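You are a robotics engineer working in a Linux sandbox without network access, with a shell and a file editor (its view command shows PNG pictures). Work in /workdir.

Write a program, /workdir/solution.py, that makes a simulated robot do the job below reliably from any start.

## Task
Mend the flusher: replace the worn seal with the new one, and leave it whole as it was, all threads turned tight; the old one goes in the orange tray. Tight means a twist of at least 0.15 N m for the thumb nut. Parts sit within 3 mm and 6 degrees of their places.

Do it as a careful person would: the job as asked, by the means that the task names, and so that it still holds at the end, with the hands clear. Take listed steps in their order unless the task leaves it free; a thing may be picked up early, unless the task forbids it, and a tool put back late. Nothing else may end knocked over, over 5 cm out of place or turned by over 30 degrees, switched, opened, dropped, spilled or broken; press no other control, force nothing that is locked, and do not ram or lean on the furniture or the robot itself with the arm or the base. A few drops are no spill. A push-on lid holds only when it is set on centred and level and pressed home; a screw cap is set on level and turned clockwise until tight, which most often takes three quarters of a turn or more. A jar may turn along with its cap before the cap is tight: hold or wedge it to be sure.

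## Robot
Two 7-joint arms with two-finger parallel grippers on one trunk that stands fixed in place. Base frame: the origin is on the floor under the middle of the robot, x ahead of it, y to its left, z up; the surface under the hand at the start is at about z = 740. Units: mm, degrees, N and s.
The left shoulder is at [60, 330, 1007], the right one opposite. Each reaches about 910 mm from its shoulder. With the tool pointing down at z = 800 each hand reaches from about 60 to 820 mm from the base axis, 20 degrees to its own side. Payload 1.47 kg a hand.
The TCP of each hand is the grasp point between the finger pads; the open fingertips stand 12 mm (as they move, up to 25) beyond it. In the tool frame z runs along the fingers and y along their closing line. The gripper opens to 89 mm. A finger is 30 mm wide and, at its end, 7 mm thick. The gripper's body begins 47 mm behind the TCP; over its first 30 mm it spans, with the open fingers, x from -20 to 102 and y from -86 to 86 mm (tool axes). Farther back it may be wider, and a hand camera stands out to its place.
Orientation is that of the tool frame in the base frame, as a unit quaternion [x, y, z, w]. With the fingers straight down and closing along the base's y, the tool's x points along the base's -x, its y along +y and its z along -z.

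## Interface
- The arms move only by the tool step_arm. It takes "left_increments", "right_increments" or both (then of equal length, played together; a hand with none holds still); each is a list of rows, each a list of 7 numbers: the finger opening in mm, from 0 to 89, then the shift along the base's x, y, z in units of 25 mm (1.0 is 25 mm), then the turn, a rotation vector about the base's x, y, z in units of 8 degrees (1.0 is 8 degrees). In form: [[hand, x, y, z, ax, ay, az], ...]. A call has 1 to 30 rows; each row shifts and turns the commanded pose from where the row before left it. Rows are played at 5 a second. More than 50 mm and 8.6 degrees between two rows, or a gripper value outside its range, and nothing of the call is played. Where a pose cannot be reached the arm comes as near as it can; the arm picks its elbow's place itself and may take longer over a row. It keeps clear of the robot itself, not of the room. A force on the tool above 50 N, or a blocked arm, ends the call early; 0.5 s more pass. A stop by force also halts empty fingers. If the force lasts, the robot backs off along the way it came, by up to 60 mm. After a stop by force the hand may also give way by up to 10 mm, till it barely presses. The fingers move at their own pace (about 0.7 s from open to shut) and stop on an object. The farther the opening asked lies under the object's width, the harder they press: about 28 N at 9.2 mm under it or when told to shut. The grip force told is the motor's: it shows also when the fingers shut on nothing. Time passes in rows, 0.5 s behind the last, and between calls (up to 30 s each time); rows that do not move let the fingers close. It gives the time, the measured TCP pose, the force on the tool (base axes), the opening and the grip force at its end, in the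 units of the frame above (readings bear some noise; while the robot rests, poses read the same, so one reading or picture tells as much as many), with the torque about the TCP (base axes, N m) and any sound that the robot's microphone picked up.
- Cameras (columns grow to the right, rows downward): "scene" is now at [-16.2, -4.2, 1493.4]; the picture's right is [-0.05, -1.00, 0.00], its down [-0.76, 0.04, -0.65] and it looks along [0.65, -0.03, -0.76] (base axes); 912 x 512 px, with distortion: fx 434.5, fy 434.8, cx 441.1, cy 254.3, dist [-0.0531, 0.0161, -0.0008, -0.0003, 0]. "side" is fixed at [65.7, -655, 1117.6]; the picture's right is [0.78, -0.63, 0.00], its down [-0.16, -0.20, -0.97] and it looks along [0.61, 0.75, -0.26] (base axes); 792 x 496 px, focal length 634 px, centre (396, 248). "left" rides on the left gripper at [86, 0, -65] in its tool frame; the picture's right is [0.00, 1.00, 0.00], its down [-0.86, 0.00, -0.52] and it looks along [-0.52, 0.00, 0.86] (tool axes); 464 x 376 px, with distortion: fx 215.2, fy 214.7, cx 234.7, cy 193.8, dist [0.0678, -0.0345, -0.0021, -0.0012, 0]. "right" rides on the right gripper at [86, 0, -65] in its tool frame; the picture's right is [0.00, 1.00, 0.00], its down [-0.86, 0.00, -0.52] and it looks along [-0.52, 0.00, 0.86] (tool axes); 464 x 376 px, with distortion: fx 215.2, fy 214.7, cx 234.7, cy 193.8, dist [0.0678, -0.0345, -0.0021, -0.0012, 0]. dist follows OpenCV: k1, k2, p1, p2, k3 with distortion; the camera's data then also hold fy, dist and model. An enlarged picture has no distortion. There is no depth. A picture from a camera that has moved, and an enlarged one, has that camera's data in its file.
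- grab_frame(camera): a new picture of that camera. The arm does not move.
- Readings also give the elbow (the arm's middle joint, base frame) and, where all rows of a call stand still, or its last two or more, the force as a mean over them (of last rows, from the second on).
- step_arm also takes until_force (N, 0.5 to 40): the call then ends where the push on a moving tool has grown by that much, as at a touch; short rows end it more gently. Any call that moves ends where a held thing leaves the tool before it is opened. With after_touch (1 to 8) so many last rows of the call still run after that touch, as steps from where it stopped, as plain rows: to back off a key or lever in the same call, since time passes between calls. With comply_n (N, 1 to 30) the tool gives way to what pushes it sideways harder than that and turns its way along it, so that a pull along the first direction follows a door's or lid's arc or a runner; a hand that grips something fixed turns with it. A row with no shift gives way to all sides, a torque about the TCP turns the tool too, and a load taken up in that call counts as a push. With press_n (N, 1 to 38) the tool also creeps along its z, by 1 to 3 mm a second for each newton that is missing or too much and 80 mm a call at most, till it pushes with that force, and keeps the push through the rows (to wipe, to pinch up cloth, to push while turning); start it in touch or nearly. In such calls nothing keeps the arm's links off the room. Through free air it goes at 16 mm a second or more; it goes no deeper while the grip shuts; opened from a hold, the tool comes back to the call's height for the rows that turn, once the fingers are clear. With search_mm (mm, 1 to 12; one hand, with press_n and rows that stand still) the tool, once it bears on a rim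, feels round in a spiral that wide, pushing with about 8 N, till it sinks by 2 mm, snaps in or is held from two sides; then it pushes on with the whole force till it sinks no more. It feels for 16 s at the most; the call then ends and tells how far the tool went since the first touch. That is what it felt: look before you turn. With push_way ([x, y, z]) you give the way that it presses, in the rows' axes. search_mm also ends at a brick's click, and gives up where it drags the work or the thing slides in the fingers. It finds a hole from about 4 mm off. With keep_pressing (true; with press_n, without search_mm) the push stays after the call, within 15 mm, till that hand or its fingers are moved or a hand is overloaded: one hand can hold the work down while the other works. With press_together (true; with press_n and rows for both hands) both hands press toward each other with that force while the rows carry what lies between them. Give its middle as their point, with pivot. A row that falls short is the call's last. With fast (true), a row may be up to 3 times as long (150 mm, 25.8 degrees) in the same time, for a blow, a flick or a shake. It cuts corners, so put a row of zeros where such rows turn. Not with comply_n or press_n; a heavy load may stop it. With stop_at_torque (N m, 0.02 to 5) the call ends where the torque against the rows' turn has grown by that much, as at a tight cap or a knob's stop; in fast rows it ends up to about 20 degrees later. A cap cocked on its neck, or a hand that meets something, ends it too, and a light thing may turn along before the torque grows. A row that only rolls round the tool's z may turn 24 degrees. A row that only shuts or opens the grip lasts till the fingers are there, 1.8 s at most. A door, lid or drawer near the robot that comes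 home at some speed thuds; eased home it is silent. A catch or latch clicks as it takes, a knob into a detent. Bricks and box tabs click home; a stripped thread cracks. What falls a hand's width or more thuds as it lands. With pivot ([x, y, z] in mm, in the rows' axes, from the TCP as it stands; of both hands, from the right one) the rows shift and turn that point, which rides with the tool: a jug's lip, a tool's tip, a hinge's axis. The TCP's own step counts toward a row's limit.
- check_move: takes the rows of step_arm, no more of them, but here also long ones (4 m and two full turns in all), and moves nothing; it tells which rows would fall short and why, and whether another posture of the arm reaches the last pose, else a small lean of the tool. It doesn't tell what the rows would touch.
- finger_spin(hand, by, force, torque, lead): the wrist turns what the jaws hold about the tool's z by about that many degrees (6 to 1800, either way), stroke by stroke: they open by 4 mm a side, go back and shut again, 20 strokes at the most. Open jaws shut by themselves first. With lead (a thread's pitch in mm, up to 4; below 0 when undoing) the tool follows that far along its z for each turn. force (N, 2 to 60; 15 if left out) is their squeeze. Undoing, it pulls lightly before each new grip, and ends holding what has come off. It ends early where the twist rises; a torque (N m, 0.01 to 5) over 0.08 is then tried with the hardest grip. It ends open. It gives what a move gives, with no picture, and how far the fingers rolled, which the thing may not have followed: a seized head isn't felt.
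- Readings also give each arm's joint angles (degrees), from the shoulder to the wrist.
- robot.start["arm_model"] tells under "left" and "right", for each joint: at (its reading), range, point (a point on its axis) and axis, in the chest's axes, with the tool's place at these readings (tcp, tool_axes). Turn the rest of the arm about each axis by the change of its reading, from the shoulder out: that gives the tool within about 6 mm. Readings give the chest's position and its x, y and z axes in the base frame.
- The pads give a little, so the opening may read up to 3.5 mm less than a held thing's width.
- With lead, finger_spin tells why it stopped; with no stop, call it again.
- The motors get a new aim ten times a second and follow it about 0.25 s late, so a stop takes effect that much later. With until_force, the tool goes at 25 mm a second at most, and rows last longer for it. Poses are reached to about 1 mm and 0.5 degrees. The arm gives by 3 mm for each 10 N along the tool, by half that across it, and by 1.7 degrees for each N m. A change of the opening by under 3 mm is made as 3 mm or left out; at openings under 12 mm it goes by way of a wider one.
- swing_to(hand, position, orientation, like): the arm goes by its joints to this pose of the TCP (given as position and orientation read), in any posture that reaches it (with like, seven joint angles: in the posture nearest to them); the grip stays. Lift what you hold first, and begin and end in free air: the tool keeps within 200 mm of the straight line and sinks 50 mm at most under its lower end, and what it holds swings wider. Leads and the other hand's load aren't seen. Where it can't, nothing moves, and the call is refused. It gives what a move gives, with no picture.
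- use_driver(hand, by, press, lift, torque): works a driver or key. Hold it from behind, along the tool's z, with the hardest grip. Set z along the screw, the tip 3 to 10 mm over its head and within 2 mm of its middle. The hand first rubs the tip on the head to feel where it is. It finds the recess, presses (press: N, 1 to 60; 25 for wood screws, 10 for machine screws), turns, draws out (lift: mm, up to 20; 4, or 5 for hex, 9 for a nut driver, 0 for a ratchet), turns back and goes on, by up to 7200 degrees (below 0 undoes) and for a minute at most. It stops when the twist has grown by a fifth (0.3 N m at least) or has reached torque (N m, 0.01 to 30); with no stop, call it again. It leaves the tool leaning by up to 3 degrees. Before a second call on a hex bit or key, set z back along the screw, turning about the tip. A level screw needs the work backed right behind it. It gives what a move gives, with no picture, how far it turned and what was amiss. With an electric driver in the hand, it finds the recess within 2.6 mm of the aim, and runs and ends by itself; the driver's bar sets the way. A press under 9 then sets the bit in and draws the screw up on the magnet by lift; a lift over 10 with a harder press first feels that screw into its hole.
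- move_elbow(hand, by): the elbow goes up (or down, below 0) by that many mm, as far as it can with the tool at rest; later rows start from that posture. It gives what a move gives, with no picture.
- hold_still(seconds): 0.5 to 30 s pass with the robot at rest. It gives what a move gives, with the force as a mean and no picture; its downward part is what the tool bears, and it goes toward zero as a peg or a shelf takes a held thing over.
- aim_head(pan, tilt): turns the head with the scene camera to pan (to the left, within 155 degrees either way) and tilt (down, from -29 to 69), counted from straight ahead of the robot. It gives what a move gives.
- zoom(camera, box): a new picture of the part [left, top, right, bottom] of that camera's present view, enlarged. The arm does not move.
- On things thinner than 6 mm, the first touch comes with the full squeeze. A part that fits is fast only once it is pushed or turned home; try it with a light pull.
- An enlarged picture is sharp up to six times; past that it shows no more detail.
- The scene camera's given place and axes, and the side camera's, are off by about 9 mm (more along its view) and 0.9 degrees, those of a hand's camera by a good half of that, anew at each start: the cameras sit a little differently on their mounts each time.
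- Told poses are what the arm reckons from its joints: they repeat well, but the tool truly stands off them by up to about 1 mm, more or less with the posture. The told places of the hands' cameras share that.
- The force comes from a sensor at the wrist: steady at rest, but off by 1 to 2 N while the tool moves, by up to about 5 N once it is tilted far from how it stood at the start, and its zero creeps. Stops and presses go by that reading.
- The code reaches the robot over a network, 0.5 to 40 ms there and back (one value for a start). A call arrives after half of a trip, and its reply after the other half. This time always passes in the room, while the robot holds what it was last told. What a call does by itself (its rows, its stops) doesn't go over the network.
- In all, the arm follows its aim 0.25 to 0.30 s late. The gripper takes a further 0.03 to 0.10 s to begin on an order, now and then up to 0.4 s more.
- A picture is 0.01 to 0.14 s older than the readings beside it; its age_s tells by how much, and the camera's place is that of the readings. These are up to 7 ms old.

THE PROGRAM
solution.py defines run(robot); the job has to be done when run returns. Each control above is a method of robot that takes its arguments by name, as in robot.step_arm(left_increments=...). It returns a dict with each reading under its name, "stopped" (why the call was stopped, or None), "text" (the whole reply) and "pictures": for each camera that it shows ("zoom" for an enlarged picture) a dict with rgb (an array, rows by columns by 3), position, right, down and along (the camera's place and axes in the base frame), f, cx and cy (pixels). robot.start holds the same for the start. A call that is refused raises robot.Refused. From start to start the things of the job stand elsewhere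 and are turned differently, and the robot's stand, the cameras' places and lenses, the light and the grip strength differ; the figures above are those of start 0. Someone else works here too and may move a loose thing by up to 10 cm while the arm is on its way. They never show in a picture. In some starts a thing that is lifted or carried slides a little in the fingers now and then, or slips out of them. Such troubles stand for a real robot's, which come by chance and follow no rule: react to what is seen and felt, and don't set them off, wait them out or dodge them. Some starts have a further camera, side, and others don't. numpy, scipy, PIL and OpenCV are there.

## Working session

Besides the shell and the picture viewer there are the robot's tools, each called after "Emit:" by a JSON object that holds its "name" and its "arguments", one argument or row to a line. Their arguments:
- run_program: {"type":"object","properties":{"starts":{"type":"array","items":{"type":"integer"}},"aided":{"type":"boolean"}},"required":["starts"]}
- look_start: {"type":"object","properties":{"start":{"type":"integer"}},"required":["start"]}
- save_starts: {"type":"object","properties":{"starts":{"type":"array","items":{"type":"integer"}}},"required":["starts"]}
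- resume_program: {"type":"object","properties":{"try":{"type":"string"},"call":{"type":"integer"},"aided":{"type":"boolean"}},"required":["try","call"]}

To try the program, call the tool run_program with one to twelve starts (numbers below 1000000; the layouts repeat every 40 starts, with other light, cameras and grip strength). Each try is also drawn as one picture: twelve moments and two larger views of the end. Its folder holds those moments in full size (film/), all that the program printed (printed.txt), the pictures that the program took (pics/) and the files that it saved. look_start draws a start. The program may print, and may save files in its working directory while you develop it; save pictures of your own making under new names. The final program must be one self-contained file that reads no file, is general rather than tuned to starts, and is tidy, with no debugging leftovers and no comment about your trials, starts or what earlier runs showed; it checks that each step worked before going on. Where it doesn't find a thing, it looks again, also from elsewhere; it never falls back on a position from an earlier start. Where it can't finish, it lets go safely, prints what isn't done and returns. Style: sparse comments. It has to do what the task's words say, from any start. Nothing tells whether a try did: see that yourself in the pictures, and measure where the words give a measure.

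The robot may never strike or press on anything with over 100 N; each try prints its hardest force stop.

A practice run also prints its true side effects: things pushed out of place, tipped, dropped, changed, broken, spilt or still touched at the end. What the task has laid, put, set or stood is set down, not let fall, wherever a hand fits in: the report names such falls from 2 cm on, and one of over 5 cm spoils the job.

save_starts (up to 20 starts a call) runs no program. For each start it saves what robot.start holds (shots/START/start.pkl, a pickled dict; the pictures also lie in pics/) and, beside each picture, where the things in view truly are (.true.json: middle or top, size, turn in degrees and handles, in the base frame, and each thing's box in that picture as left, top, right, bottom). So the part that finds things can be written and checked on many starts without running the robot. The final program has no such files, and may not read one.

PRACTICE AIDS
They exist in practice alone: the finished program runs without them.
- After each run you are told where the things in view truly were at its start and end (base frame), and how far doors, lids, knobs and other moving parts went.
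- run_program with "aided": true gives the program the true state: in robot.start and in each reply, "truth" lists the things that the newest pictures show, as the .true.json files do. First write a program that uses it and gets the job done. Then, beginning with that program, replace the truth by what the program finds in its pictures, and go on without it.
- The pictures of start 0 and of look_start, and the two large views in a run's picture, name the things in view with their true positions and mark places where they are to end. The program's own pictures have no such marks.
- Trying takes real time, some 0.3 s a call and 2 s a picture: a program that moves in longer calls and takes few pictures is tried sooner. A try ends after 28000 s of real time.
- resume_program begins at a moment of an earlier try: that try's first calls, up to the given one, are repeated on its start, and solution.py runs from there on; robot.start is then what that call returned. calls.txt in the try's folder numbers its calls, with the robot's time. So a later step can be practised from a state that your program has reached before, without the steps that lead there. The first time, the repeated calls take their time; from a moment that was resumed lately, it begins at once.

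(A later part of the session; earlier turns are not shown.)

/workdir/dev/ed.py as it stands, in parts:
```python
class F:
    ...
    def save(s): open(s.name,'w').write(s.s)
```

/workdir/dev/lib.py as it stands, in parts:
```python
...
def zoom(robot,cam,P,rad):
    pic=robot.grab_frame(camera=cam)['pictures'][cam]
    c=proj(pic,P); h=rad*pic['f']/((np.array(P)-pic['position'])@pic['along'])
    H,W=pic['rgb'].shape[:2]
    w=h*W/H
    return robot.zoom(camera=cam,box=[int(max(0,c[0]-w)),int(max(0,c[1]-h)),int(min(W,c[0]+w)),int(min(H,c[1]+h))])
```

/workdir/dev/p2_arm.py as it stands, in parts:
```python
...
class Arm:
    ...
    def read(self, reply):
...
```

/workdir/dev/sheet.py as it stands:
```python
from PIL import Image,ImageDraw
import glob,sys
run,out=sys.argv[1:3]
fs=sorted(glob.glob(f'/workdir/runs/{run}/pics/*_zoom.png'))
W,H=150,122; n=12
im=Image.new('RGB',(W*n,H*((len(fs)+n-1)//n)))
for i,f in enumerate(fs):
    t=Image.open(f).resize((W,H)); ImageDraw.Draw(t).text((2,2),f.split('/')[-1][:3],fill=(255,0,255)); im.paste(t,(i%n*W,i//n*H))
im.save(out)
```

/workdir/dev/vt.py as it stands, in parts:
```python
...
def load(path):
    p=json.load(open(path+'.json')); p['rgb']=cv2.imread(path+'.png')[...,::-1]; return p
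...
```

```bash
cd /workdir/dev; sed -n 420,845p p4_job.py
```

```text
        if not arm.feel(pose, 6):
            raise Trouble(f"the fingers met something on the way to the {part.name}")

    def close_on(self, arm, part, base, axis=UP):
        arm.grip(part.width - 12)
        arm.part, arm.hold, part.checked = part, part.held_at(arm.told, base, axis), True
        log("  grip", part.name, arm.width, arm.force)  #D
        arm.check_hold()

    def slide(self, arm, z, slack, pushes):
        """Moves the held part along the rod till the TCP is at z, giving way sideways each time it rubs."""
        for force, step in pushes:
            if arm.feel(Pose(at(arm.aim.place, z), arm.aim.axes), force, step):
                return True
            log("   rubs", arm.part.name, round(z - arm.aim.place[2], 1), arm.force - slack)  #D
            arm.play(Pose(arm.aim.place + np.clip(0.4 * at(arm.force - slack, 0), -0.7, 0.7), arm.aim.axes), 1.0)
        return False

    def take_off(self, arm, part):
        pose = self.over_part(arm, part)
        if self.in_order() and part.rests == part.home:
            return
        if part is self.cap:
            pose = Pose(pose.place + part.offset, pose.axes)
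        self.reach_down(arm, raised(pose, part.rests), part)
        part.fast, slack = False, arm.force
        if part is self.nut:
            self.unscrew(pose)
        else:
            self.close_on(arm, part, self.flusher + part.offset + part.rests * UP)
        self.stack.remove(part)
        if part not in (self.cap, self.nut):
            arm.play(pose_for(arm.hold, at(self.flusher, arm.held()[0][2]), heading_of(pose)), 1.0)
        forces = (25, 35) if part is self.cap else (5, 5, 6, 6, 7, 8, 8, 9)
        lifted = self.slide(arm, pose.place[2] + part.clear, slack, [(force, 5.0) for force in forces])
        bears_flusher = lifted and slack[2] - arm.force[2] > 7
        if bears_flusher:
            arm.feel(raised(pose, part.rests), 10)
        if bears_flusher or not lifted:
            self.leave_on_rod(arm)
            raise Trouble(f"the {part.name} sticks on the rod")

    def leave_on_rod(self, arm):
        part = arm.part
        part.rests, part.checked, part.fast = max(arm.held()[0][2] - TABLE, part.home), False, False
        self.stack.append(part)
        arm.let_go(part.width + 16)
        self.withdraw(arm)

    def stroke(self, pose, way, **options):
        """Turns the open hand back, then the nut by one stroke (way 1 is clockwise), about the wrist's middle."""
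        arm, nut = self.arm, self.nut
        for swing in (0, way * STROKE / 2):
            arm.move(Pose(pose.place + nut.rests * UP, turn(swing * UP) @ tool(arm.heading(self.flusher))))
        arm.spin(by=way * STROKE, lead=way * PITCH, **options)
        nut.rests = float(np.clip(nut.rests - way * PITCH * STROKE / 360, nut.home, nut.home + THREAD))

    def unscrew(self, pose):
        arm, nut = self.arm, self.nut
        for _ in range(30):
            if nut.rests >= nut.home + THREAD - 0.3 or "come off" in arm.stopped:
                self.close_on(arm, nut, self.flusher + (arm.told.place[2] - pose.place[2]) * UP)
                if arm.feel(raised(arm.aim, 7), 3, 1.4):
                    return
                arm.let_go(nut.width + 16)
            self.stroke(pose, -1, force=30)
        raise Trouble("the thumb nut doesn't come off")

    def snug(self):
        """The last degrees, pressing down so that the flusher doesn't turn along; gives the twist reached."""
        arm = self.arm
        arm.move(Pose(arm.aim.place, turn(15 * UP) @ tool(arm.heading(self.flusher))))
        slack, twists = arm.torque[2], []
        arm.grip(0)
        arm.play(raised(arm.aim, -3.5), 1.2)
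        while len(twists) < 34 and sum(twists[-3:]) < 3 * 2 * TIGHT:
            arm.play(Pose(arm.aim.place, turn(-1.2 * UP) @ arm.aim.axes), 1.0)
            twists.append(arm.torque[2] - slack)
        log("  snug", [int(100 * t) for t in twists], arm.force, arm.width)  #D
        arm.play(raised(arm.aim, 3.5), 2.0)
        arm.grip(self.nut.width + 16)
        return np.convolve(twists, np.ones(3) / 3).max()

    def tighten(self):
        arm, nut = self.arm, self.nut
        pose = self.over_part(arm, nut)
        self.reach_down(arm, raised(pose, nut.rests), nut)
        twists = [0.0]
        for _ in range(int((nut.rests - nut.home) / PITCH * 360 / STROKE) + 6):
            self.stroke(pose, 1, torque=TIGHT)
            if arm.stopped:
                twists.append(self.snug())
            if twists[-1] > 1.6 * TIGHT or sum(twist > 1.25 * TIGHT for twist in twists) > 1:
                break
        self.withdraw(arm)
        self.over_part(arm, nut)
        if nut.rests > nut.home + 3.5 or max(twists) < 1.25 * TIGHT:
            raise Trouble("the thumb nut isn't tight")
        nut.rests, nut.fast = nut.home, True
        print(f"The thumb nut is tight at {max(twists):.2f} N m.")

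    def thread(self, arm, pose, entry):
        """Lowers the held part past a height at which it has to find a shaft; gives the pose that did it."""
        for hop in HOPS:
            aim = Pose(pose.place + hop, pose.axes)
            arm.feel(raised(aim, entry + 2), 6)
            if arm.feel(raised(aim, entry - 5), 4, 1.2):
                return aim
            level = arm.aim.place[2] - pose.place[2]
            log("   caught", arm.part.name, round(level - entry, 1), hop, arm.told.place - arm.aim.place, arm.force)  #D
            if level < entry - 1.7 and (arm.part is self.cap or arm.feel(raised(aim, entry - 5), 8, 1.2)):
                return aim
            arm.feel(raised(aim, max(level, entry) + 2), 8)
        arm.feel(raised(pose, arm.part.clear), 8)
        raise Trouble(f"the {arm.part.name} doesn't go on")

    def suits(self, arm, part, hold):
        """Whether the part can be put where it belongs when it is held like that."""
        if part is self.worn:
            return self.over_tray(arm, hold) is not None
        room = self.room(arm, ["flusher"], part.width + 16)
        return (-12 < tilt_of(hold.axis) < min(max(part.tilts) + 15, 50)
                and room.choose([hold], self.flusher, (part.home, ROD + 12))[1] is not None)

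    def put_on(self, part):
        arm = self.arm
        end = part.home + THREAD * (part is self.nut)
        for _ in range(3):
            pose = self.over_flusher(arm, [arm.hold], part, (end, ROD + 12), ROD + 12, part.shape.radius + 10)[1]
            if not self.sight_hold(arm):
                break
        if not part.checked:
            raise Trouble(f"the {part.name} can't be made out in the hand")
        pose = pose_for(arm.hold, self.flusher, heading_of(pose))
        arm.move(raised(pose, ROD + 18), 20.0)
        slack = arm.force
        for entry in part.entries:
            pose = self.thread(arm, pose, entry)
        if part is self.cap:
            arm.feel(raised(pose, end - 12), 22, 1.2)
        elif self.slide(arm, pose.place[2] + end + 4, slack, [(5, 5.0), (6, 5.0), (7, 3.0), (9, 2.0), (11, 2.0)]):
            if arm.feel(raised(arm.aim, -10), 4, 1.2) and part is self.nut:
                arm.hold, part.strayed = Hold(*part.turned_over(*arm.hold)), True
                arm.feel(raised(pose, part.clear), 8)
                raise Trouble("the thumb nut slides past its thread, so it is upside down")
        log("   on", part.name, round(arm.told.place[2] - pose.place[2] - end, 1), arm.force)  #D
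        snapped = part is self.cap and "snap" in arm.text
        self.leave_on_rod(arm)
        part.fast = snapped

    def press_cap(self):
        """A push with shut fingers, for a cap that wasn't heard to snap on."""
        arm, cap = self.arm, self.cap
        pose = self.over_part(arm, cap)
        pose = raised(Pose(pose.place + cap.offset, pose.axes), cap.gripped)
        arm.grip(0)
        arm.move(raised(pose, cap.rests + 8), 20.0)
        pushed = arm.touch(raised(pose, cap.home - 16), 22)
        self.withdraw(arm)
        self.over_part(arm, cap)
        cap.fast = pushed and cap.rests == cap.home
        if not cap.fast:
            raise Trouble("the rod cap doesn't go home")

    # ------------------------------------------------------------ on the table

    def free_spots(self, arms, wide):
        """Free places on the table, first those with room round them, near the flusher and handy for the arms."""
        places, edge = self.table
        gaps = cKDTree(np.vstack(self.things() + self.bad_spots)[:, :2]).query(places[:, :2])[0]
        cost = np.linalg.norm(places - self.flusher, axis=1) - np.minimum(edge, 110)
        cost -= 2 * np.minimum(gaps, 200 if wide else 90)
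        for arm in arms:
            away = np.linalg.norm((places - arm.shoulder)[:, :2], axis=1)
            cost += 3 * np.abs(away - np.clip(away, *((455, 500) if wide else (330, 600))))
        free = (edge > 38) & (gaps > 55)
        return places[free][np.argsort(cost[free])]

    def park(self, arm, taker):
        """Puts what the arm holds on the table, where the taker can get it and, if need be, right it."""
        part = arm.part
        stance, askew = part.stance(arm.hold)
        if not askew:
            self.bad_spots.append(at(arm.held()[0], TABLE)[None])
        self.give_way(self.other(arm))
        room, unfit = self.room(arm, opening=part.width + 16), []
        for place in self.free_spots({arm, taker}, askew or abs(tilt_of(stance.axis) - 10) > 40 or part.shape is SEAL):
            if any(apart(place, p) < 50 for p in unfit):
                continue
            pose = room.choose([stance], place, (0, HOVER))[1]
            if pose is None or room.clearance(pose) < 12 or room.headroom(pose) < 2:
                continue
            part.put(pose, arm.hold, TABLE)
            grasp = next(self.grasps(taker, part), None)
            fit = grasp and part.askew_after(grasp) < max(askew, 1) and not (askew and room.headroom(grasp) < 2)
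            if fit and arm.can_follow(self.route(arm, raised(pose, 35))):
                self.travel(arm, raised(pose, 35))
                self.set_down(arm, place)
                return
            unfit.append(place)
        if cKDTree(np.vstack(self.things())[:, :2]).query(arm.held()[0][:2])[0] < 45:
            raise Trouble(f"there is no room for the {part.name}")
        self.lower_and_open(arm)
        raise Lost(f"the {part.name} had to be put down where it was")

    def lower_and_open(self, arm):
        part = arm.part
        if part:
            arm.feel(Pose(at(arm.aim.place, TABLE), arm.aim.axes), 4)
            part.lose(arm.held()[0])
            arm.let_go(part.width + 16)

    def set_down(self, arm, place):
        part = arm.part
        if not part.stance(arm.hold)[1]:
            self.sight_hold(arm)
        pose = pose_for(part.stance(arm.hold)[0], place, heading_of(arm.aim))
        arm.move(raised(pose, 30), 20.0)
        touched = arm.touch(raised(pose, 13), 4, 5.0) or arm.touch(raised(pose, -14), 3)
        log("  down", part.name, round(arm.aim.place[2] - pose.place[2], 1), arm.force)  #D
        if not touched or arm.aim.place[2] - pose.place[2] > 17:
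            self.bad_spots.append(place[None])
            arm.feel(raised(pose, 35), 4)
            raise Trouble(f"there is no flat top under the {part.name}")
        part.put(arm.told, arm.hold, place[2])
        arm.let_go(part.width + 14)
        arm.move(raised(arm.aim, HOVER), 15.0)
        self.sight_part(arm, part)

    def grasps(self, arm, part, cramped=False):
        """Poses in which the arm can take a loose part, the best first."""
        room = self.room(arm, [part, *self.trays_at(part.base, TRAY.radius)], part.width + 16)
        if lean(part.axis) > 20:
            poses = (pose for pose in part.righting_grasps(arm.heading(part.base))
                     if min(room.clearance(raised(pose, z)) for z in (0, HOVER / 2, HOVER)) > 2)
        else:
            holds = part.holds(part.floor() < TABLE + 8, cramped)
            good = [hold for hold in holds if self.suits(arm, part, hold)]
            poses = (room.choose(some, part.base, (0, HOVER))[1] for some in (good, *([hold] for hold in holds)))
        return filter(None, poses)

    def way_to(self, part, arms):
        """The first of the arms that can get to a loose part, and its grasp."""
        return next(((arm, pose) for cramped in (False, True) for arm in arms
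                     for pose in self.grasps(arm, part, cramped)
                     if self.room(arm).path(arm.aim, raised(pose, HOVER)) is not None), (None, None))

    def in_the_way(self, part, arms):
        """A neighbour to move away from a part that can't be got at."""
        self.bad_spots.append(around(part.base[None], 85))
        for other in sorted(self.loose(), key=lambda other: apart(other.base, part.base)):
            if other not in (part, self.worn) and apart(other.base, part.base) < 120 and self.way_to(other, arms)[0]:
                return other
        raise Trouble(f"the {part.name} is out of reach")

    def feel_floor(self, arm, pose, seal):
        """A seal is too flat to be taken by sight alone: the fingertips feel for what it lies on."""
        self.reach_down(arm, raised(pose, 6), seal)
        if not arm.touch(raised(pose, -11), 3):
            raise Trouble(f"there is no flat top under the {seal.name}")
        tip = arm.told.place + arm.told.axes @ low_corner(tilt_of(UP @ pose.axes), arm.width)
        error = tip[2] - seal.base[2]
        log("  floor", round(error, 1), arm.force)  #D
        seal.base = seal.base + error * UP
        arm.move(raised(pose, error), 10.0)

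    def pick(self, part, arms):
        for count in range(5):
            before, (arm, pose) = part.base, self.way_to(part, arms)
            if arm is None:
                self.pick(self.in_the_way(part, arms), arms)
                return
            if not arm.calibrated:
                part.base = self.calibrate(arm, part.shape, before, part.axis)
                if part.base is None:
                    part.lose(before)
                return
            arm.opening, axis = part.width + 16, part.axis
            self.travel(arm, raised(pose, HOVER))
            self.sight_part(arm, part, count < 2)
            if np.linalg.norm(part.base - before) < 4 and axis @ part.axis > 0.998:
                pose = Pose(pose.place + part.base - before, pose.axes)
                if part.shape is SEAL and part.floor() < TABLE + 8 and lean(part.axis) < 20:
                    self.feel_floor(arm, pose, part)
                else:
                    self.reach_down(arm, pose, part)
                if lean(part.axis) > 20 and part.askew_after(pose) > lean(part.axis) - 45:
                    self.bad_spots.append(part.base[None])
                self.close_on(arm, part, part.base, part.axis)
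                arm.move(raised(arm.aim, 30), 10.0)
                return
        raise Trouble(f"the {part.name} doesn't hold still")

    def over_tray(self, arm, hold):
        room = self.room(arm, ["tray", self.worn], self.worn.width + 14)
        return room.choose([self.worn.stance(hold)[0]], self.tray, (0, 90))[1]

    def by_tray(self):
        return sorted(self.arms, key=lambda arm: apart(arm.shoulder, self.tray))

    def discard(self, arm):
        for _ in range(4):
            before, pose = self.tray, self.over_tray(arm, arm.hold)
            if pose is None or self.room(arm).path(arm.aim, raised(pose, 90)) is None:
                self.park(arm, self.by_tray()[0])
                return
            self.travel(arm, raised(pose, 90))
            place, whole = tray_in(arm.look(), before, 110)
            log("  tray", whole, place is not None and err("orange tray", place))  #D
            if place is None:
                places = (tray_in(view, spot, 110)[0] for spot, view in self.overviews(before))
                place = next((place for place in places if place is not None), None)
            if place is None:
                break
            self.tray = place
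            if whole and apart(before, place) < 15:
                self.set_down(arm, place if self.over_tray(arm, arm.hold) else before)
                place, whole = tray_in(arm.look(), before, 110)
                if whole:
                    self.tray = place
                return
        raise Trouble("the orange tray can't be found")

    # ------------------------------------------------------------ the order of work

    def remover(self):
        """The arm to take the worn seal off with: if there is one, that which can also reach the tray."""
        for arm in (self.arm, self.other(self.arm)):
            room = self.room(arm, ["flusher"], self.worn.width + 16)
            hold = room.choose(self.worn.holds(), self.flusher, (self.worn.home, self.worn.clear))[0]
            if hold and self.suits(arm, self.worn, hold):
                return arm
        return self.arm

    def step(self):
        """Does the next thing that is due; tells whether there was one."""
        save_state(self)  #D
        holder = next((a for a in self.arms if a.part), None)
        missing = [p for p in self.loose() if p.base is None]
        top = self.stack[-1] if self.stack else None
        arm = self.remover() if top is self.worn and not holder else self.arm
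        due = self.wanted[len(self.stack)] if self.in_order() and top is not self.cap else None
        if arm is None:
            self.survey()
        elif not arm.calibrated:
            self.meet_flusher(arm)
        elif holder and holder.fell_short:
            self.park(holder, holder)
        elif holder and holder.part is self.worn:
            self.discard(holder)
        elif holder is arm and arm.part is due and due.checked and self.discarded() and self.suits(arm, due, arm.hold):
            self.put_on(due)
        elif holder:
            self.park(holder, arm)
        elif top and not top.checked:
            self.over_part(arm, top)
        elif missing:
            self.seek(missing[0])
        elif not self.in_order():
            self.take_off(arm, top)
        elif not self.discarded():
            self.pick(self.worn, self.by_tray())
        elif top is self.nut and not top.fast and top.rests < top.home + THREAD + 3:
            self.tighten()
        elif top is self.cap and not top.fast:
            self.press_cap()
        elif top and not top.fast and top.rests != top.home:
            self.take_off(arm, top)
        elif due:
            self.pick(due, [arm, self.other(arm)])
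        else:
            return False
        return True

    def work(self):
        troubles = []
        for _ in range(120):
            try:
                if not self.step():
                    return
            except (Trouble, self.robot.Refused) as trouble:
                log("TROUBLE", trouble)  #D
                troubles.append(str(trouble))
                if troubles.count(str(trouble)) > (5 if isinstance(trouble, Lost) else 3):
                    raise
                print(f"Trying again: {trouble}.")
                for arm in self.arms:
                    if self.arm and not arm.part:
                        self.withdraw(arm)
        raise Trouble("the work doesn't get on")

    def let_go_safely(self, arm):
        if arm.part and apart(arm.held()[0], self.flusher) < 5:
            arm.feel(raised(arm.aim, -ROD), 4)
            self.leave_on_rod(arm)
        elif arm.part:
            self.park(arm, arm)

    def finish(self):
        """Empties the hands and takes them away."""
        for arm in self.arms if self.arm else []:
            for action in (self.let_go_safely, self.lower_and_open, self.withdraw, self.give_way):
                try:
                    action(arm)
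                except (Trouble, self.robot.Refused) as trouble:
                    print(f"While clearing the {arm.side} hand: {trouble}.")

    def undone(self):
        items = [] if self.tray is not None and self.discarded() else ["the worn seal isn't in the orange tray"]
        items += [f"the {p.name} isn't in its place" for p in self.wanted
                  if p not in self.stack or not (p.fast or (p.checked and p.rests == p.home))]
        return items + [f"the {p.name} isn't tight" for p in (self.nut, self.cap) if p in self.stack and not p.fast]


def run(robot):
    robot = Spy(robot)  #D
    job = Job(robot)
    restore(job, globals())  #D
    try:
        job.work()
    except Exception as trouble:
        log(__import__("traceback").format_exc())  #D
        print(f"Stopped: {trouble}.")
    job.finish()
    for item in job.undone():
        print(f"Not done: {item}.")
```

```bash
cd /workdir/dev; cat p3_plan.py
```

```text
from p2_arm import *  #D
from dbg import log, err  #D


# ---------------------------------------------------------------- parts and paths

Hold = namedtuple("Hold", "base axis")
ROD = SEAT.height
# the table, a tray, the boss in the spares tray
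FLOORS = (TABLE, TABLE + 4, TABLE + 14)
# turns of the hand from facing outward
SWINGS = (0, 20, -20, 40, -40, 65, -65, 90, -90, 120, -120, 150, -150)


def skin(shape, base, axis=UP, gap=8.0):
    """Points all over the shape."""
    points = []
    for d in shape.drums:
        rings = [(d.r, z) for z in np.linspace(d.low, d.high, 2 + int((d.high - d.low) / gap))]
        rings += [(r, z) for r in np.arange(d.r - gap, 0, -gap) for z in (d.low, d.high)]
        for r, z in rings:
            a = np.linspace(0, 2 * np.pi, 4 + int(2 * np.pi * r / gap), endpoint=False)
            points.append(np.column_stack([r * np.cos(a), r * np.sin(a), np.full(len(a), z)]))
    return base + np.vstack(points) @ frame_of(axis).T


def around(points, margin):
    return (points[:, None] + margin * np.array([[1, 0, 0], [-1, 0, 0], [0, 1, 0], [0, -1, 0]])).reshape(-1, 3)


def tilt_of(axis):
    """How far the tool has to lean for this axis of its frame to point up."""
    return float(np.degrees(np.arctan2(axis[0], -axis[2])))


def low_corner(tilt, opening):
    """The fingertips' lowest point in the tool frame."""
    return np.array([-15 * np.clip(tilt / 20, -1, 1), 0, fingertip(opening)])


def pose_for(hold, base, heading):
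    """The tool's pose in which what it holds stands upright at base."""
    axes = tool(heading, tilt_of(hold.axis))
    return Pose(base - axes @ hold.base, axes)


class Part:
    """home: its underside's height in the flusher; entries: heights at which it has to thread onto something.
    The pads meet it at level above its underside, bite from their ends and, if they lean, inset from their middles.
    chamfer: the radius of a chamfer round the hole, if only that tells its underside from its top."""

    def __init__(self, name, shape, colour, home, level, bite, tilts=(0, 10, 22), entries=(), inset=0.0, chamfer=0.0):
        self.name, self.shape, self.colour, self.home, self.chamfer = name, shape, colour, home, chamfer
        self.level, self.bite, self.tilts, self.entries, self.inset = level, bite, tilts, (ROD, *entries), inset
        self.gripped = shape.height - level + bite
        # the height at which it is off the rod however far it has slid in the fingers
        self.clear = ROD + 6 + self.gripped
        self.width = 2 * max(d.r for d in shape.drums if d.low <= level <= d.high)
        self.base, self.axis, self.last_seen = None, UP, None
        self.rests, self.offset = home, np.zeros(3)
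        self.checked, self.fast, self.strayed = True, True, False

    def lose(self, near):
        self.base, self.last_seen, self.strayed = None, near, True

    def middle(self, base, axis):
        return base + self.shape.height / 2 * axis

    def floor(self):
        return skin(self.shape, self.base, self.axis)[:, 2].min()

    def resting(self, spot, axis):
        """Its base when it rests on the spot with its axis that way."""
        base = spot - self.shape.height / 2 * axis
        return base + (spot[2] - skin(self.shape, base, axis)[:, 2].min()) * UP

    def tumbles(self):
        """The ways its axis can point once it has fallen over."""
        ends_alike = self.chamfer or self.shape is SEAL
        slope = (self.shape.drums[-1].r - self.shape.drums[0].r) / (self.shape.height - 4)
        ways = np.radians(np.arange(0, 180 if ends_alike else 360, 15))
        return [unit([np.cos(a), np.sin(a), slope]) for a in ways] + [-UP] * (not ends_alike)

    def turned_over(self, base, axis):
        return base + self.shape.height * axis, -axis

    def tell_ends(self, view, presumed):
        """Points its axis by the chamfer, or else as presumed; tells whether it is clear which end is which."""
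        if not self.chamfer:
            return True
        top = at(self.base, self.floor() + self.shape.height)
        clear = abs(self.axis[2]) > 0.9 and unit(view.eye - top)[2] > 0.7 and view.scale(top) > 4.5
        log("  ends", self.name, clear, round(unit(view.eye - top)[2], 2), round(view.scale(top), 1), round(ring_in(view, top, self.chamfer), 2), err(self.name, self.base))  #D
        if clear:
            presumed = -UP if ring_in(view, top, self.chamfer) > 0.31 else UP
        if self.axis @ presumed < -0.5:
            self.base, self.axis = self.turned_over(self.base, self.axis)
        return clear

    def shows(self, view, shape, base, axis):
        """Whether the picture has its colour there."""
        frame = frame_of(axis)
        points = skin(shape, base, axis, 3.0)
        points = points[~shape.hides((points - base) @ frame, (view.eye - base) @ frame) & ~view.behind_hand(points)]
        points = points[view.inside(view.project(points))]
        return len(points) > 10 and coloured(view.colour_at(points), self.colour, 0.2).mean() > 0.3

    def holds(self, on_floor=False, cramped=False):
        """The ways to hold it upright. Only a seal that isn't on a floor has room for the fingertips below it."""
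        holds = []
        for tilt in (38, 46, 0) if on_floor and self.shape is SEAL else (22, 34) if cramped else self.tilts:
            axis = np.array([np.sin(np.radians(tilt)), 0, -np.cos(np.radians(tilt))])
            corner = low_corner(tilt, self.width)
            base = np.array([self.inset * (tilt > 0), 0, corner[2] - self.bite]) - self.level * axis
            if self.shape is not SEAL:
                base -= max(2 - (corner - base) @ axis, 0) * axis
            elif on_floor:
                base = corner - 1.2 * axis
            holds.append(Hold(base, axis))
        return holds

    def held_at(self, pose, base, axis):
        """The hold that fingers at this pose get; they draw the part to their middle. A seal goes either way up."""
        if self.shape is SEAL and axis @ pose.axes @ [0.2, 0, -1] < 0:
            base, axis = self.turned_over(base, axis)
        return Hold((base - pose.place) @ pose.axes * [1, 0, 1], unit(axis @ pose.axes * [1, 0, 1]))

    def stance(self, hold):
        """The hold by which to put it down, and how far it is from upright then: the hand leans only so far."""
        quarter = next(q for q in (0, 90, -90, 180) if -42 < tilt_of(turn([0, q, 0]) @ hold.axis) < 67)
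        up, middle = turn([0, quarter, 0]) @ hold.axis, self.middle(*hold)
        return Hold(middle + ((skin(self.shape, *hold) - middle) @ up).min() * up, up), abs(quarter)

    def put(self, pose, hold, floor):
        """Notes how it rests once it is let go from that pose."""
        base, axis = pose.place + pose.axes @ hold.base, pose.axes @ hold.axis
        self.axis = axis if lean(axis) > 20 else UP
        self.base = self.resting(at(self.middle(base, axis), floor), self.axis)

    def askew_after(self, grasp):
        return self.stance(self.held_at(grasp, self.base, self.axis))[1]

    def righting_grasps(self, outward):
        """Poses in which to take it once it has fallen over, first those from which it can be stood up."""
        lying = abs(self.axis[2]) < 0.7
        point = self.base + self.axis * (self.level if lying else min(self.shape.height / 2, 15))
        along = np.degrees(np.arctan2(self.axis[1], self.axis[0])) - outward
        swings = sorted(((along + 180) % 360 - 180, along % 360 - 180), key=abs)
        poses = []
        for tilt in (55, -35, 60, -39, 0, 20, -20, 38):
            upright = abs(tilt) < 25
            for swing in swings if lying else SWINGS if upright else [0]:
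                if abs(swing) < (160 if upright else 125):
                    axes = tool(outward + swing, tilt)
                    tip = at(point, max(point[2] - (20 if self.shape is SEAL else 10), self.floor() + 2))
                    place = tip - axes @ low_corner(tilt, self.width)
                    foot, up = self.stance(self.held_at(Pose(place, axes), self.base, self.axis))[0]
                    # the fingertips mustn't stand out so far that it falls when it is put down
                    fall = (foot - low_corner(tilt_of(up), self.width)) @ up
                    poses.append(Pose(place + max(fall - 6, 0) * (axes @ up), axes))
        return sorted(poses, key=self.askew_after)


class Room:
    """What an arm has to keep clear of, as points."""

    def __init__(self, arm, points, opening, laden):
        self.arm, self.tree = arm, cKDTree(np.vstack(points))
        self.opening = opening or (arm.width if arm.part else arm.opening)
        self.load = skin(arm.part.shape, *arm.hold, gap=10.0) if laden else np.zeros((0, 3))

    def clearance(self, pose, floor=False):
        if self.arm.skeleton(pose)[2] < 7:
            return -100.0
        balls = self.arm.balls(pose, self.opening)
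        centres = np.vstack([balls[:, :3], pose.place + self.load @ pose.axes.T])
        radii = np.append(balls[:, 3], np.full(len(self.load), 2.0))
        gaps = self.tree.query(centres, distance_upper_bound=radii.max() + 40)[0] - radii
        heights = (centres[:, 2] - TABLE - np.minimum(radii, 60))[floor | (radii > 12)]
        return float(min(gaps.min(), heights.min() * (1 if floor else 2), 40))

    def headroom(self, pose):
        """The least clearance on the way straight up from a pose."""
        return min(self.clearance(raised(pose, z)) for z in np.linspace(60, 150, 4))

    def choose(self, holds, base, rises):
        """The hold and pose for a part at base that leave most room on the way up, facing outward if they can."""
        best = (0.0, None, None)
        for swing in SWINGS:
            for hold in holds:
                pose = pose_for(hold, base, self.arm.heading(base) + swing)
                room = min(self.clearance(raised(pose, z)) for z in np.linspace(*rises, 5))
                merit = min(room, 14) - abs(swing) / 40
                if room > 1 and (best[1] is None or merit > best[0]):
                    best = (merit, hold, pose)
            if best[0] >= 14 - abs(swing) / 40:
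                break
        return best[1:]

    def path(self, start, end):
        """The shortest of some simple paths that keeps clear, as its corners, or None."""
        a, b = start.place, end.place
        across = unit(np.cross(b - a, UP))
        routes = [[]]
        for z in max(a[2], b[2]) + np.array([0, 20, 50, 90, 140, 200, 270, 340]):
            routes += [[at(a, z)], [at(b, z)], [at(a, z), at(b, z)]]
            routes += [[at(a + share * (b - a) + side * across, z)]
                       for share in (0.25, 0.5, 0.75) for side in (0, 90, -90, 180, -180)]
            routes += [[at(a, min(z, a[2] + 90)), at((a + b) / 2 + side * across, z), at(b, min(z, b[2] + 90))]
                       for side in (0, 120, -120)]
            for way in around(np.zeros((1, 3)), 70):
                routes += [[a + way, at(a + way, z), at(b, z)], [at(a, z), at(b + way, z), b + way]]
        ends = self.clearance(start, True), self.clearance(end, True)
        best = (-12.0, None)

        def cost(route):
            legs = np.diff([a, *route, b], axis=0)
            slanting = np.minimum(np.linalg.norm(legs[:, :2], axis=1), np.abs(legs[:, 2]))
            return np.linalg.norm(legs, axis=1).sum() + np.maximum(slanting - 25, 0).sum()

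        for route in sorted(routes, key=cost):
            corners = np.array([a, *route, b])
            legs = np.linalg.norm(np.diff(corners, axis=0), axis=1)
            shares = np.cumsum(np.linalg.norm(np.diff(corners[:, :2], axis=0), axis=1) + 1e-3)
            poses = [start] + [Pose(p, between(start, end, s / shares[-1]).axes) for p, s in zip(corners[1:], shares)]
            worst = np.inf
            for i, leg in enumerate(legs):
                for share in np.linspace(0, 1, 2 + int(max(leg / 14, angle(*poses[i:i + 2]) / 8)))[1:]:
                    gone = legs[:i].sum() + share * leg
                    wanted = min(20, *(c + 0.3 * max(s - 30, 0) for c, s in zip(ends, (gone, legs.sum() - gone))))
                    worst = min(worst, self.clearance(between(*poses[i:i + 2], share), True) - max(wanted, -20) + 2)
                    if worst <= best[0]:
                        break
                if worst <= best[0]:
                    break
            if worst > best[0]:
                best = (worst, [p for p, before in zip(poses[1:], poses)
                                if np.linalg.norm(p.place - before.place) > 0.05 or angle(p, before) > 0.05])
            if worst >= 0:
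                break
        return best[1]
```

```bash
cd /workdir; python3 - <<'E'
from PIL import Image
import glob,json
print(open('start0/pics/000_side.json').read()[:600])
print(sorted(glob.glob('shots/0/*'))+sorted(glob.glob('shots/0/pics/*')))
d=json.load(open(glob.glob('shots/0/**/*scene*.true.json',recursive=True)[0]))
print(json.dumps(d)[:3000])
E
```

```text
{"position": [65.7, -655.0, 1117.6], "right": [0.7768, -0.6297, 0.0], "down": [-0.1621, -0.1999, -0.9663], "along": [0.6085, 0.7507, -0.2574], "f": 634.4, "cx": 396.0, "cy": 248.0, "age_s": 0.043}
['shots/0/pics', 'shots/0/start.pkl', 'shots/0/pics/000_left.json', 'shots/0/pics/000_left.png', 'shots/0/pics/000_left.true.json', 'shots/0/pics/000_right.json', 'shots/0/pics/000_right.png', 'shots/0/pics/000_right.true.json', 'shots/0/pics/000_scene.json', 'shots/0/pics/000_scene.png', 'shots/0/pics/000_scene.true.json', 'shots/0/pics/000_side.json', 'shots/0/pics/000_side.png', 'shots/0/pics/000_side.true.json']
{"time_s": 0.0, "things": [{"name": "valve seat", "centre": [621.0, 203.0, 813.0], "size": [112.0, 112.0, 146.0], "yaw": -110.0, "tilt": 0, "foot_top_z": [740.0, 886.0], "box": [306, 222, 358, 281]}, {"name": "new seal", "centre": [638.0, 368.0, 757.0], "size": [48.0, 46.0, 6.0], "yaw": -81.0, "tilt": 0, "foot_top_z": [754.0, 760.0], "box": [248, 246, 270, 264]}, {"name": "valve cage", "centre": [621.0, 203.0, 816.0], "size": [58.0, 58.0, 83.0], "yaw": -110.0, "tilt": 0, "foot_top_z": [775.0, 858.0], "box": [308, 216, 343, 262]}, {"name": "thumb nut", "centre": [621.0, 203.0, 864.0], "size": [30.0, 29.0, 12.0], "yaw": -110.0, "tilt": 0, "foot_top_z": [858.0, 870.0], "box": [313, 217, 328, 230]}, {"name": "rod cap", "centre": [621.0, 203.0, 884.0], "size": [22.0, 22.0, 17.0], "yaw": -110.0, "tilt":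 0, "foot_top_z": [876.0, 893.0], "box": [312, 210, 325, 223]}, {"name": "worn seal", "centre": [621.0, 203.0, 793.0], "size": [48.0, 46.0, 6.0], "yaw": -110.0, "tilt": 0, "foot_top_z": [790.0, 796.0]}, {"name": "orange tray", "top": [595.0, -285.0, 744.0], "size": [116.0, 116.0], "yaw": -90.0}, {"name": "spares tray", "centre": [638.0, 368.0, 749.0], "size": [130.0, 130.0, 18.0], "yaw": -81.0, "tilt": 0, "foot_top_z": [740.0, 758.0], "box": [229, 232, 290, 286]}]}
```

```bash
cd /workdir; ls runs/003_start0/pics runs/004_start0/pics | head -80; python3 - <<'E'
from PIL import Image
import glob
fs=[f'runs/064_start438/pics/{n:03d}_zoom.png' for n in (10,135,149,157,357,367,369,383,534)]
ims=[Image.open(f) for f in fs]
print([i.size for i in ims])
W,H=464,376
im=Image.new('RGB',(W*3,H*3))
for i,t in enumerate(ims): im.paste(t.resize((W,H)),(i%3*W,i//3*H))
im.save('dev/cage438.png')
E
```

```text
runs/003_start0/pics:
000_left.json
000_left.png
000_right.json
000_right.png
000_scene.json
000_scene.png
000_side.json
000_side.png
002_zoom.json
002_zoom.png
003_zoom.json
003_zoom.png
004_zoom.json
004_zoom.png
005_zoom.json
005_zoom.png
006_zoom.json
006_zoom.png
007_zoom.json
007_zoom.png

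runs/004_start0/pics:
000_left.json
000_left.png
000_right.json
000_right.png
000_scene.json
000_scene.png
000_side.json
000_side.png
059_left.json
059_left.png
060_zoom.json
060_zoom.png
063_left.json
063_left.png
064_zoom.json
064_zoom.pngTraceback (most recent call last):
  File "<stdin>", line 4, in <module>
    fp = builtins.open(filename, "rb")
FileNotFoundError: [Errno 2] No such file or directory: 'runs/064_start438/pics/534_zoom.png'
```

View /workdir/dev/cage438.png

```text
The path /workdir/dev/cage438.png does not exist. Please provide a valid path.
```

```bash
cd /workdir; python3 - <<'E'
from PIL import Image
import glob
fs=[f'runs/064_start438/pics/{n:03d}_zoom.png' for n in (10,135,149,157,357,367,369,383,531)]
ims=[Image.open(f) for f in fs]
print([i.size for i in ims])
W,H=464,376
im=Image.new('RGB',(W*3,H*3))
for i,t in enumerate(ims): im.paste(t.resize((W,H)),(i%3*W,i//3*H))
im.save('dev/cage438.png')
fs=sorted(glob.glob('runs/003_start0/pics/*zoom.png'))
ims=[Image.open(f) for f in fs]
print([i.size for i in ims])
W,H=640,400
im=Image.new('RGB',(W*3,H*2))
for i,t in enumerate(ims):
    t=t.copy(); t.thumbnail((W,H)); im.paste(t,(i%3*W,i//3*H))
im.save('dev/z003.png')
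E
```

```text
[(464, 380), (464, 380), (464, 380), (464, 380), (464, 380), (464, 380), (464, 380), (464, 380), (464, 380)]
[(912, 514), (792, 496), (792, 496), (792, 496), (912, 514), (912, 514)]
```

View /workdir/dev/cage438.png

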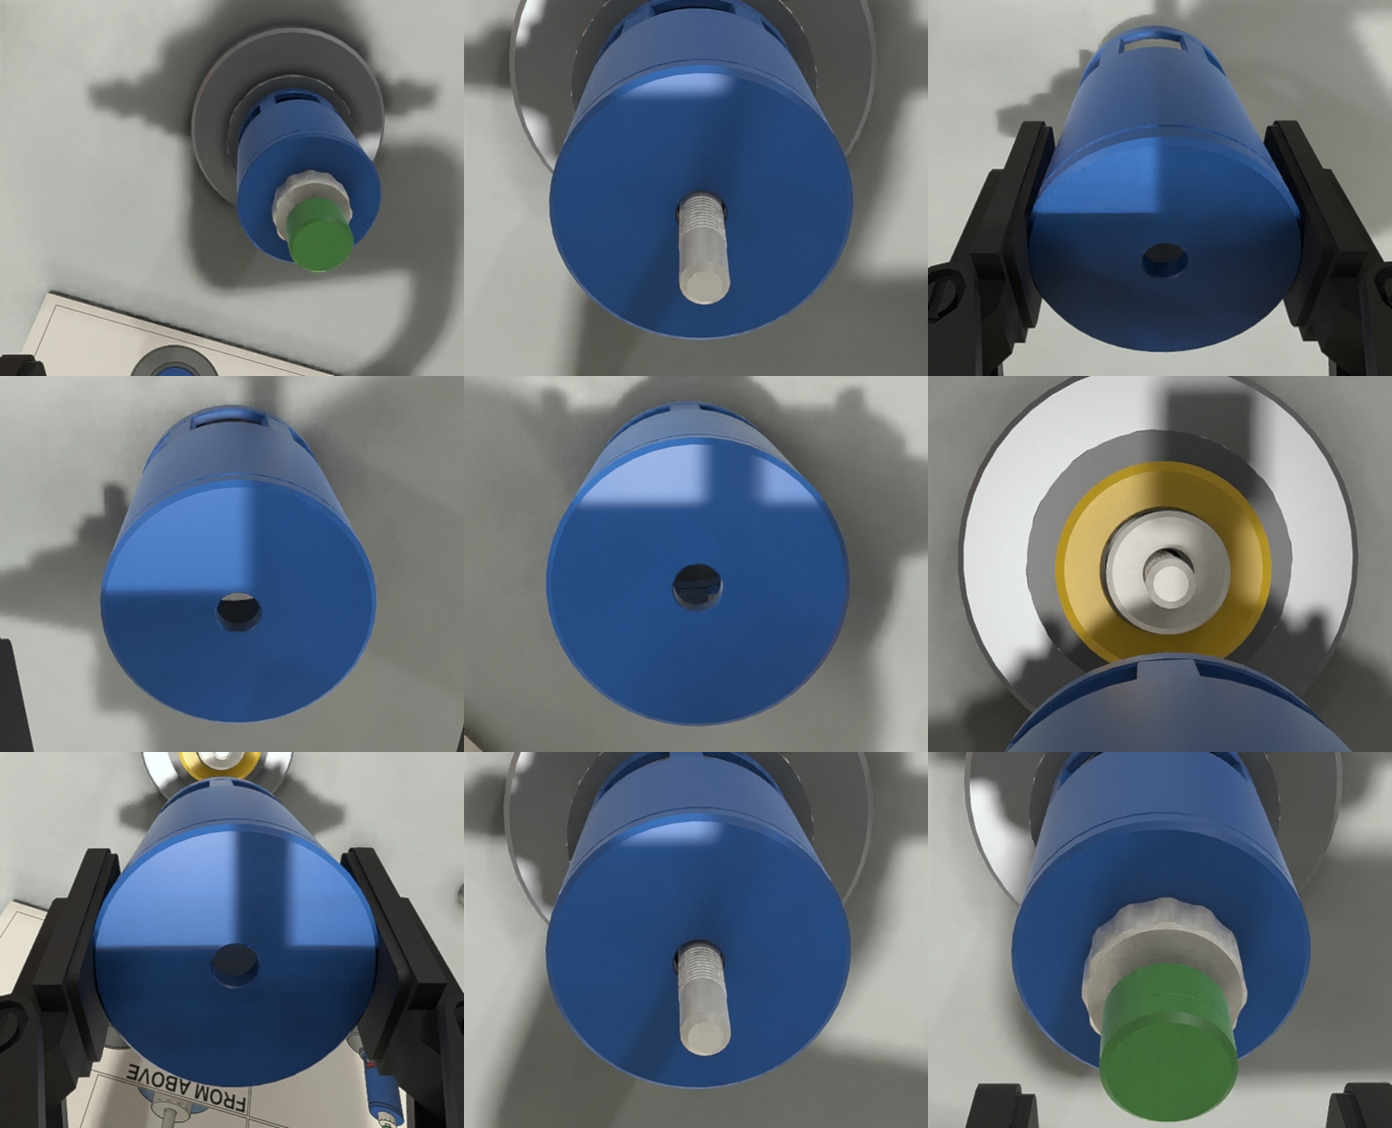

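View /workdir/dev/z003.png

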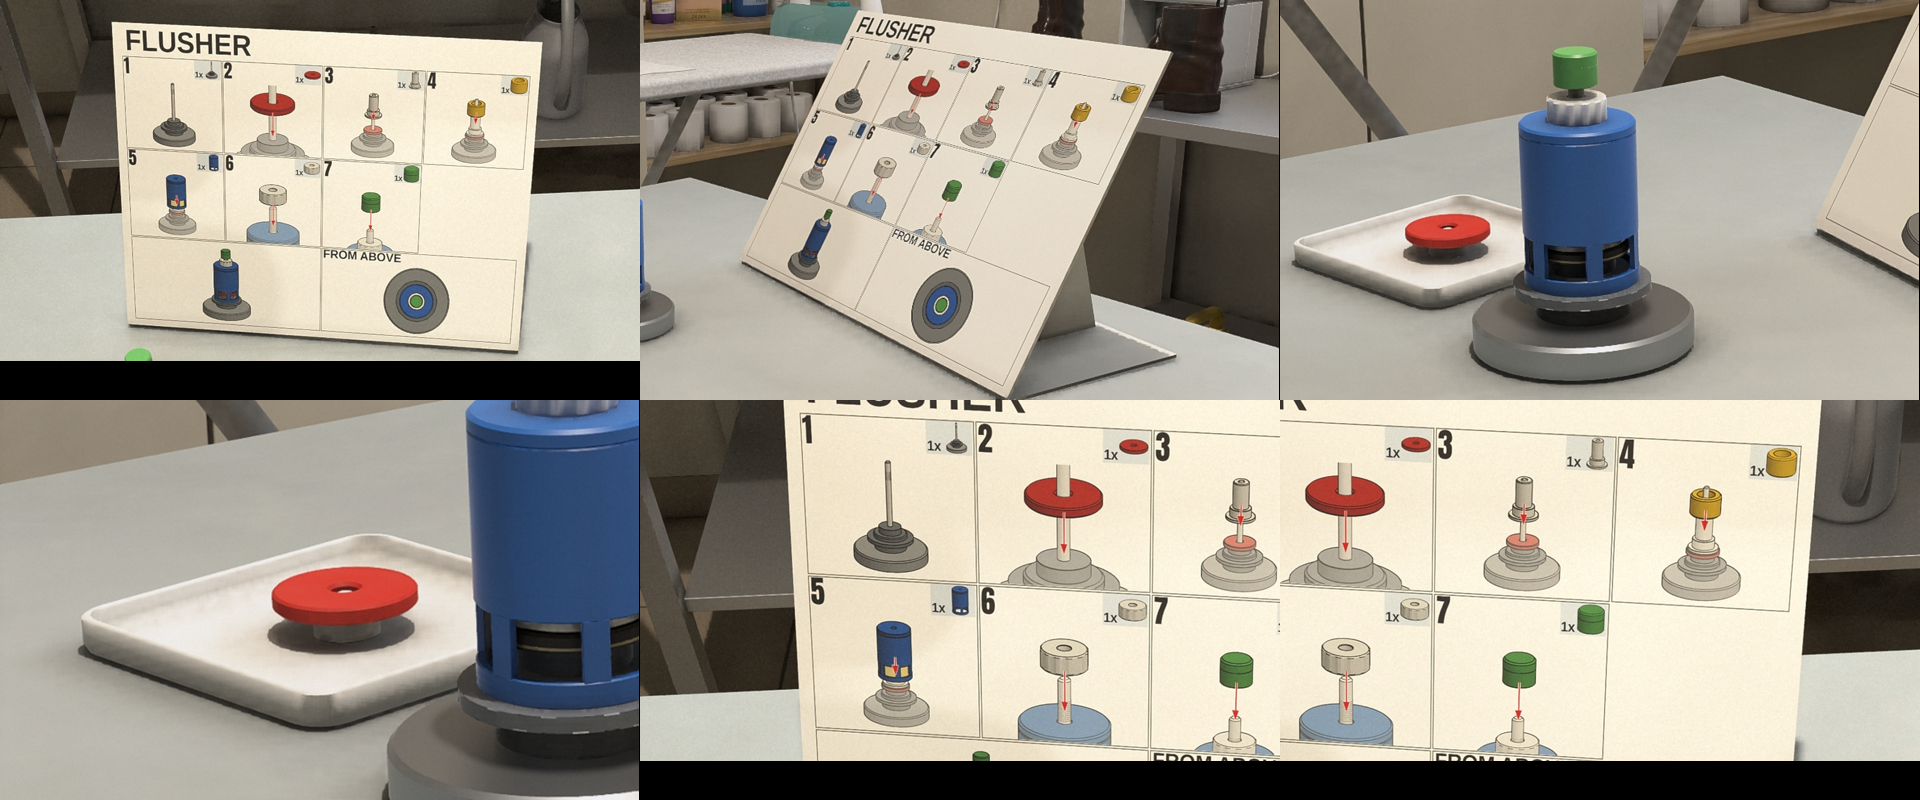

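```bash
cd /workdir/dev; for s in 377 379 410 413; do python3 sheet.py 064_start$s m$s.png; done; echo ok
```

```text
ok
```

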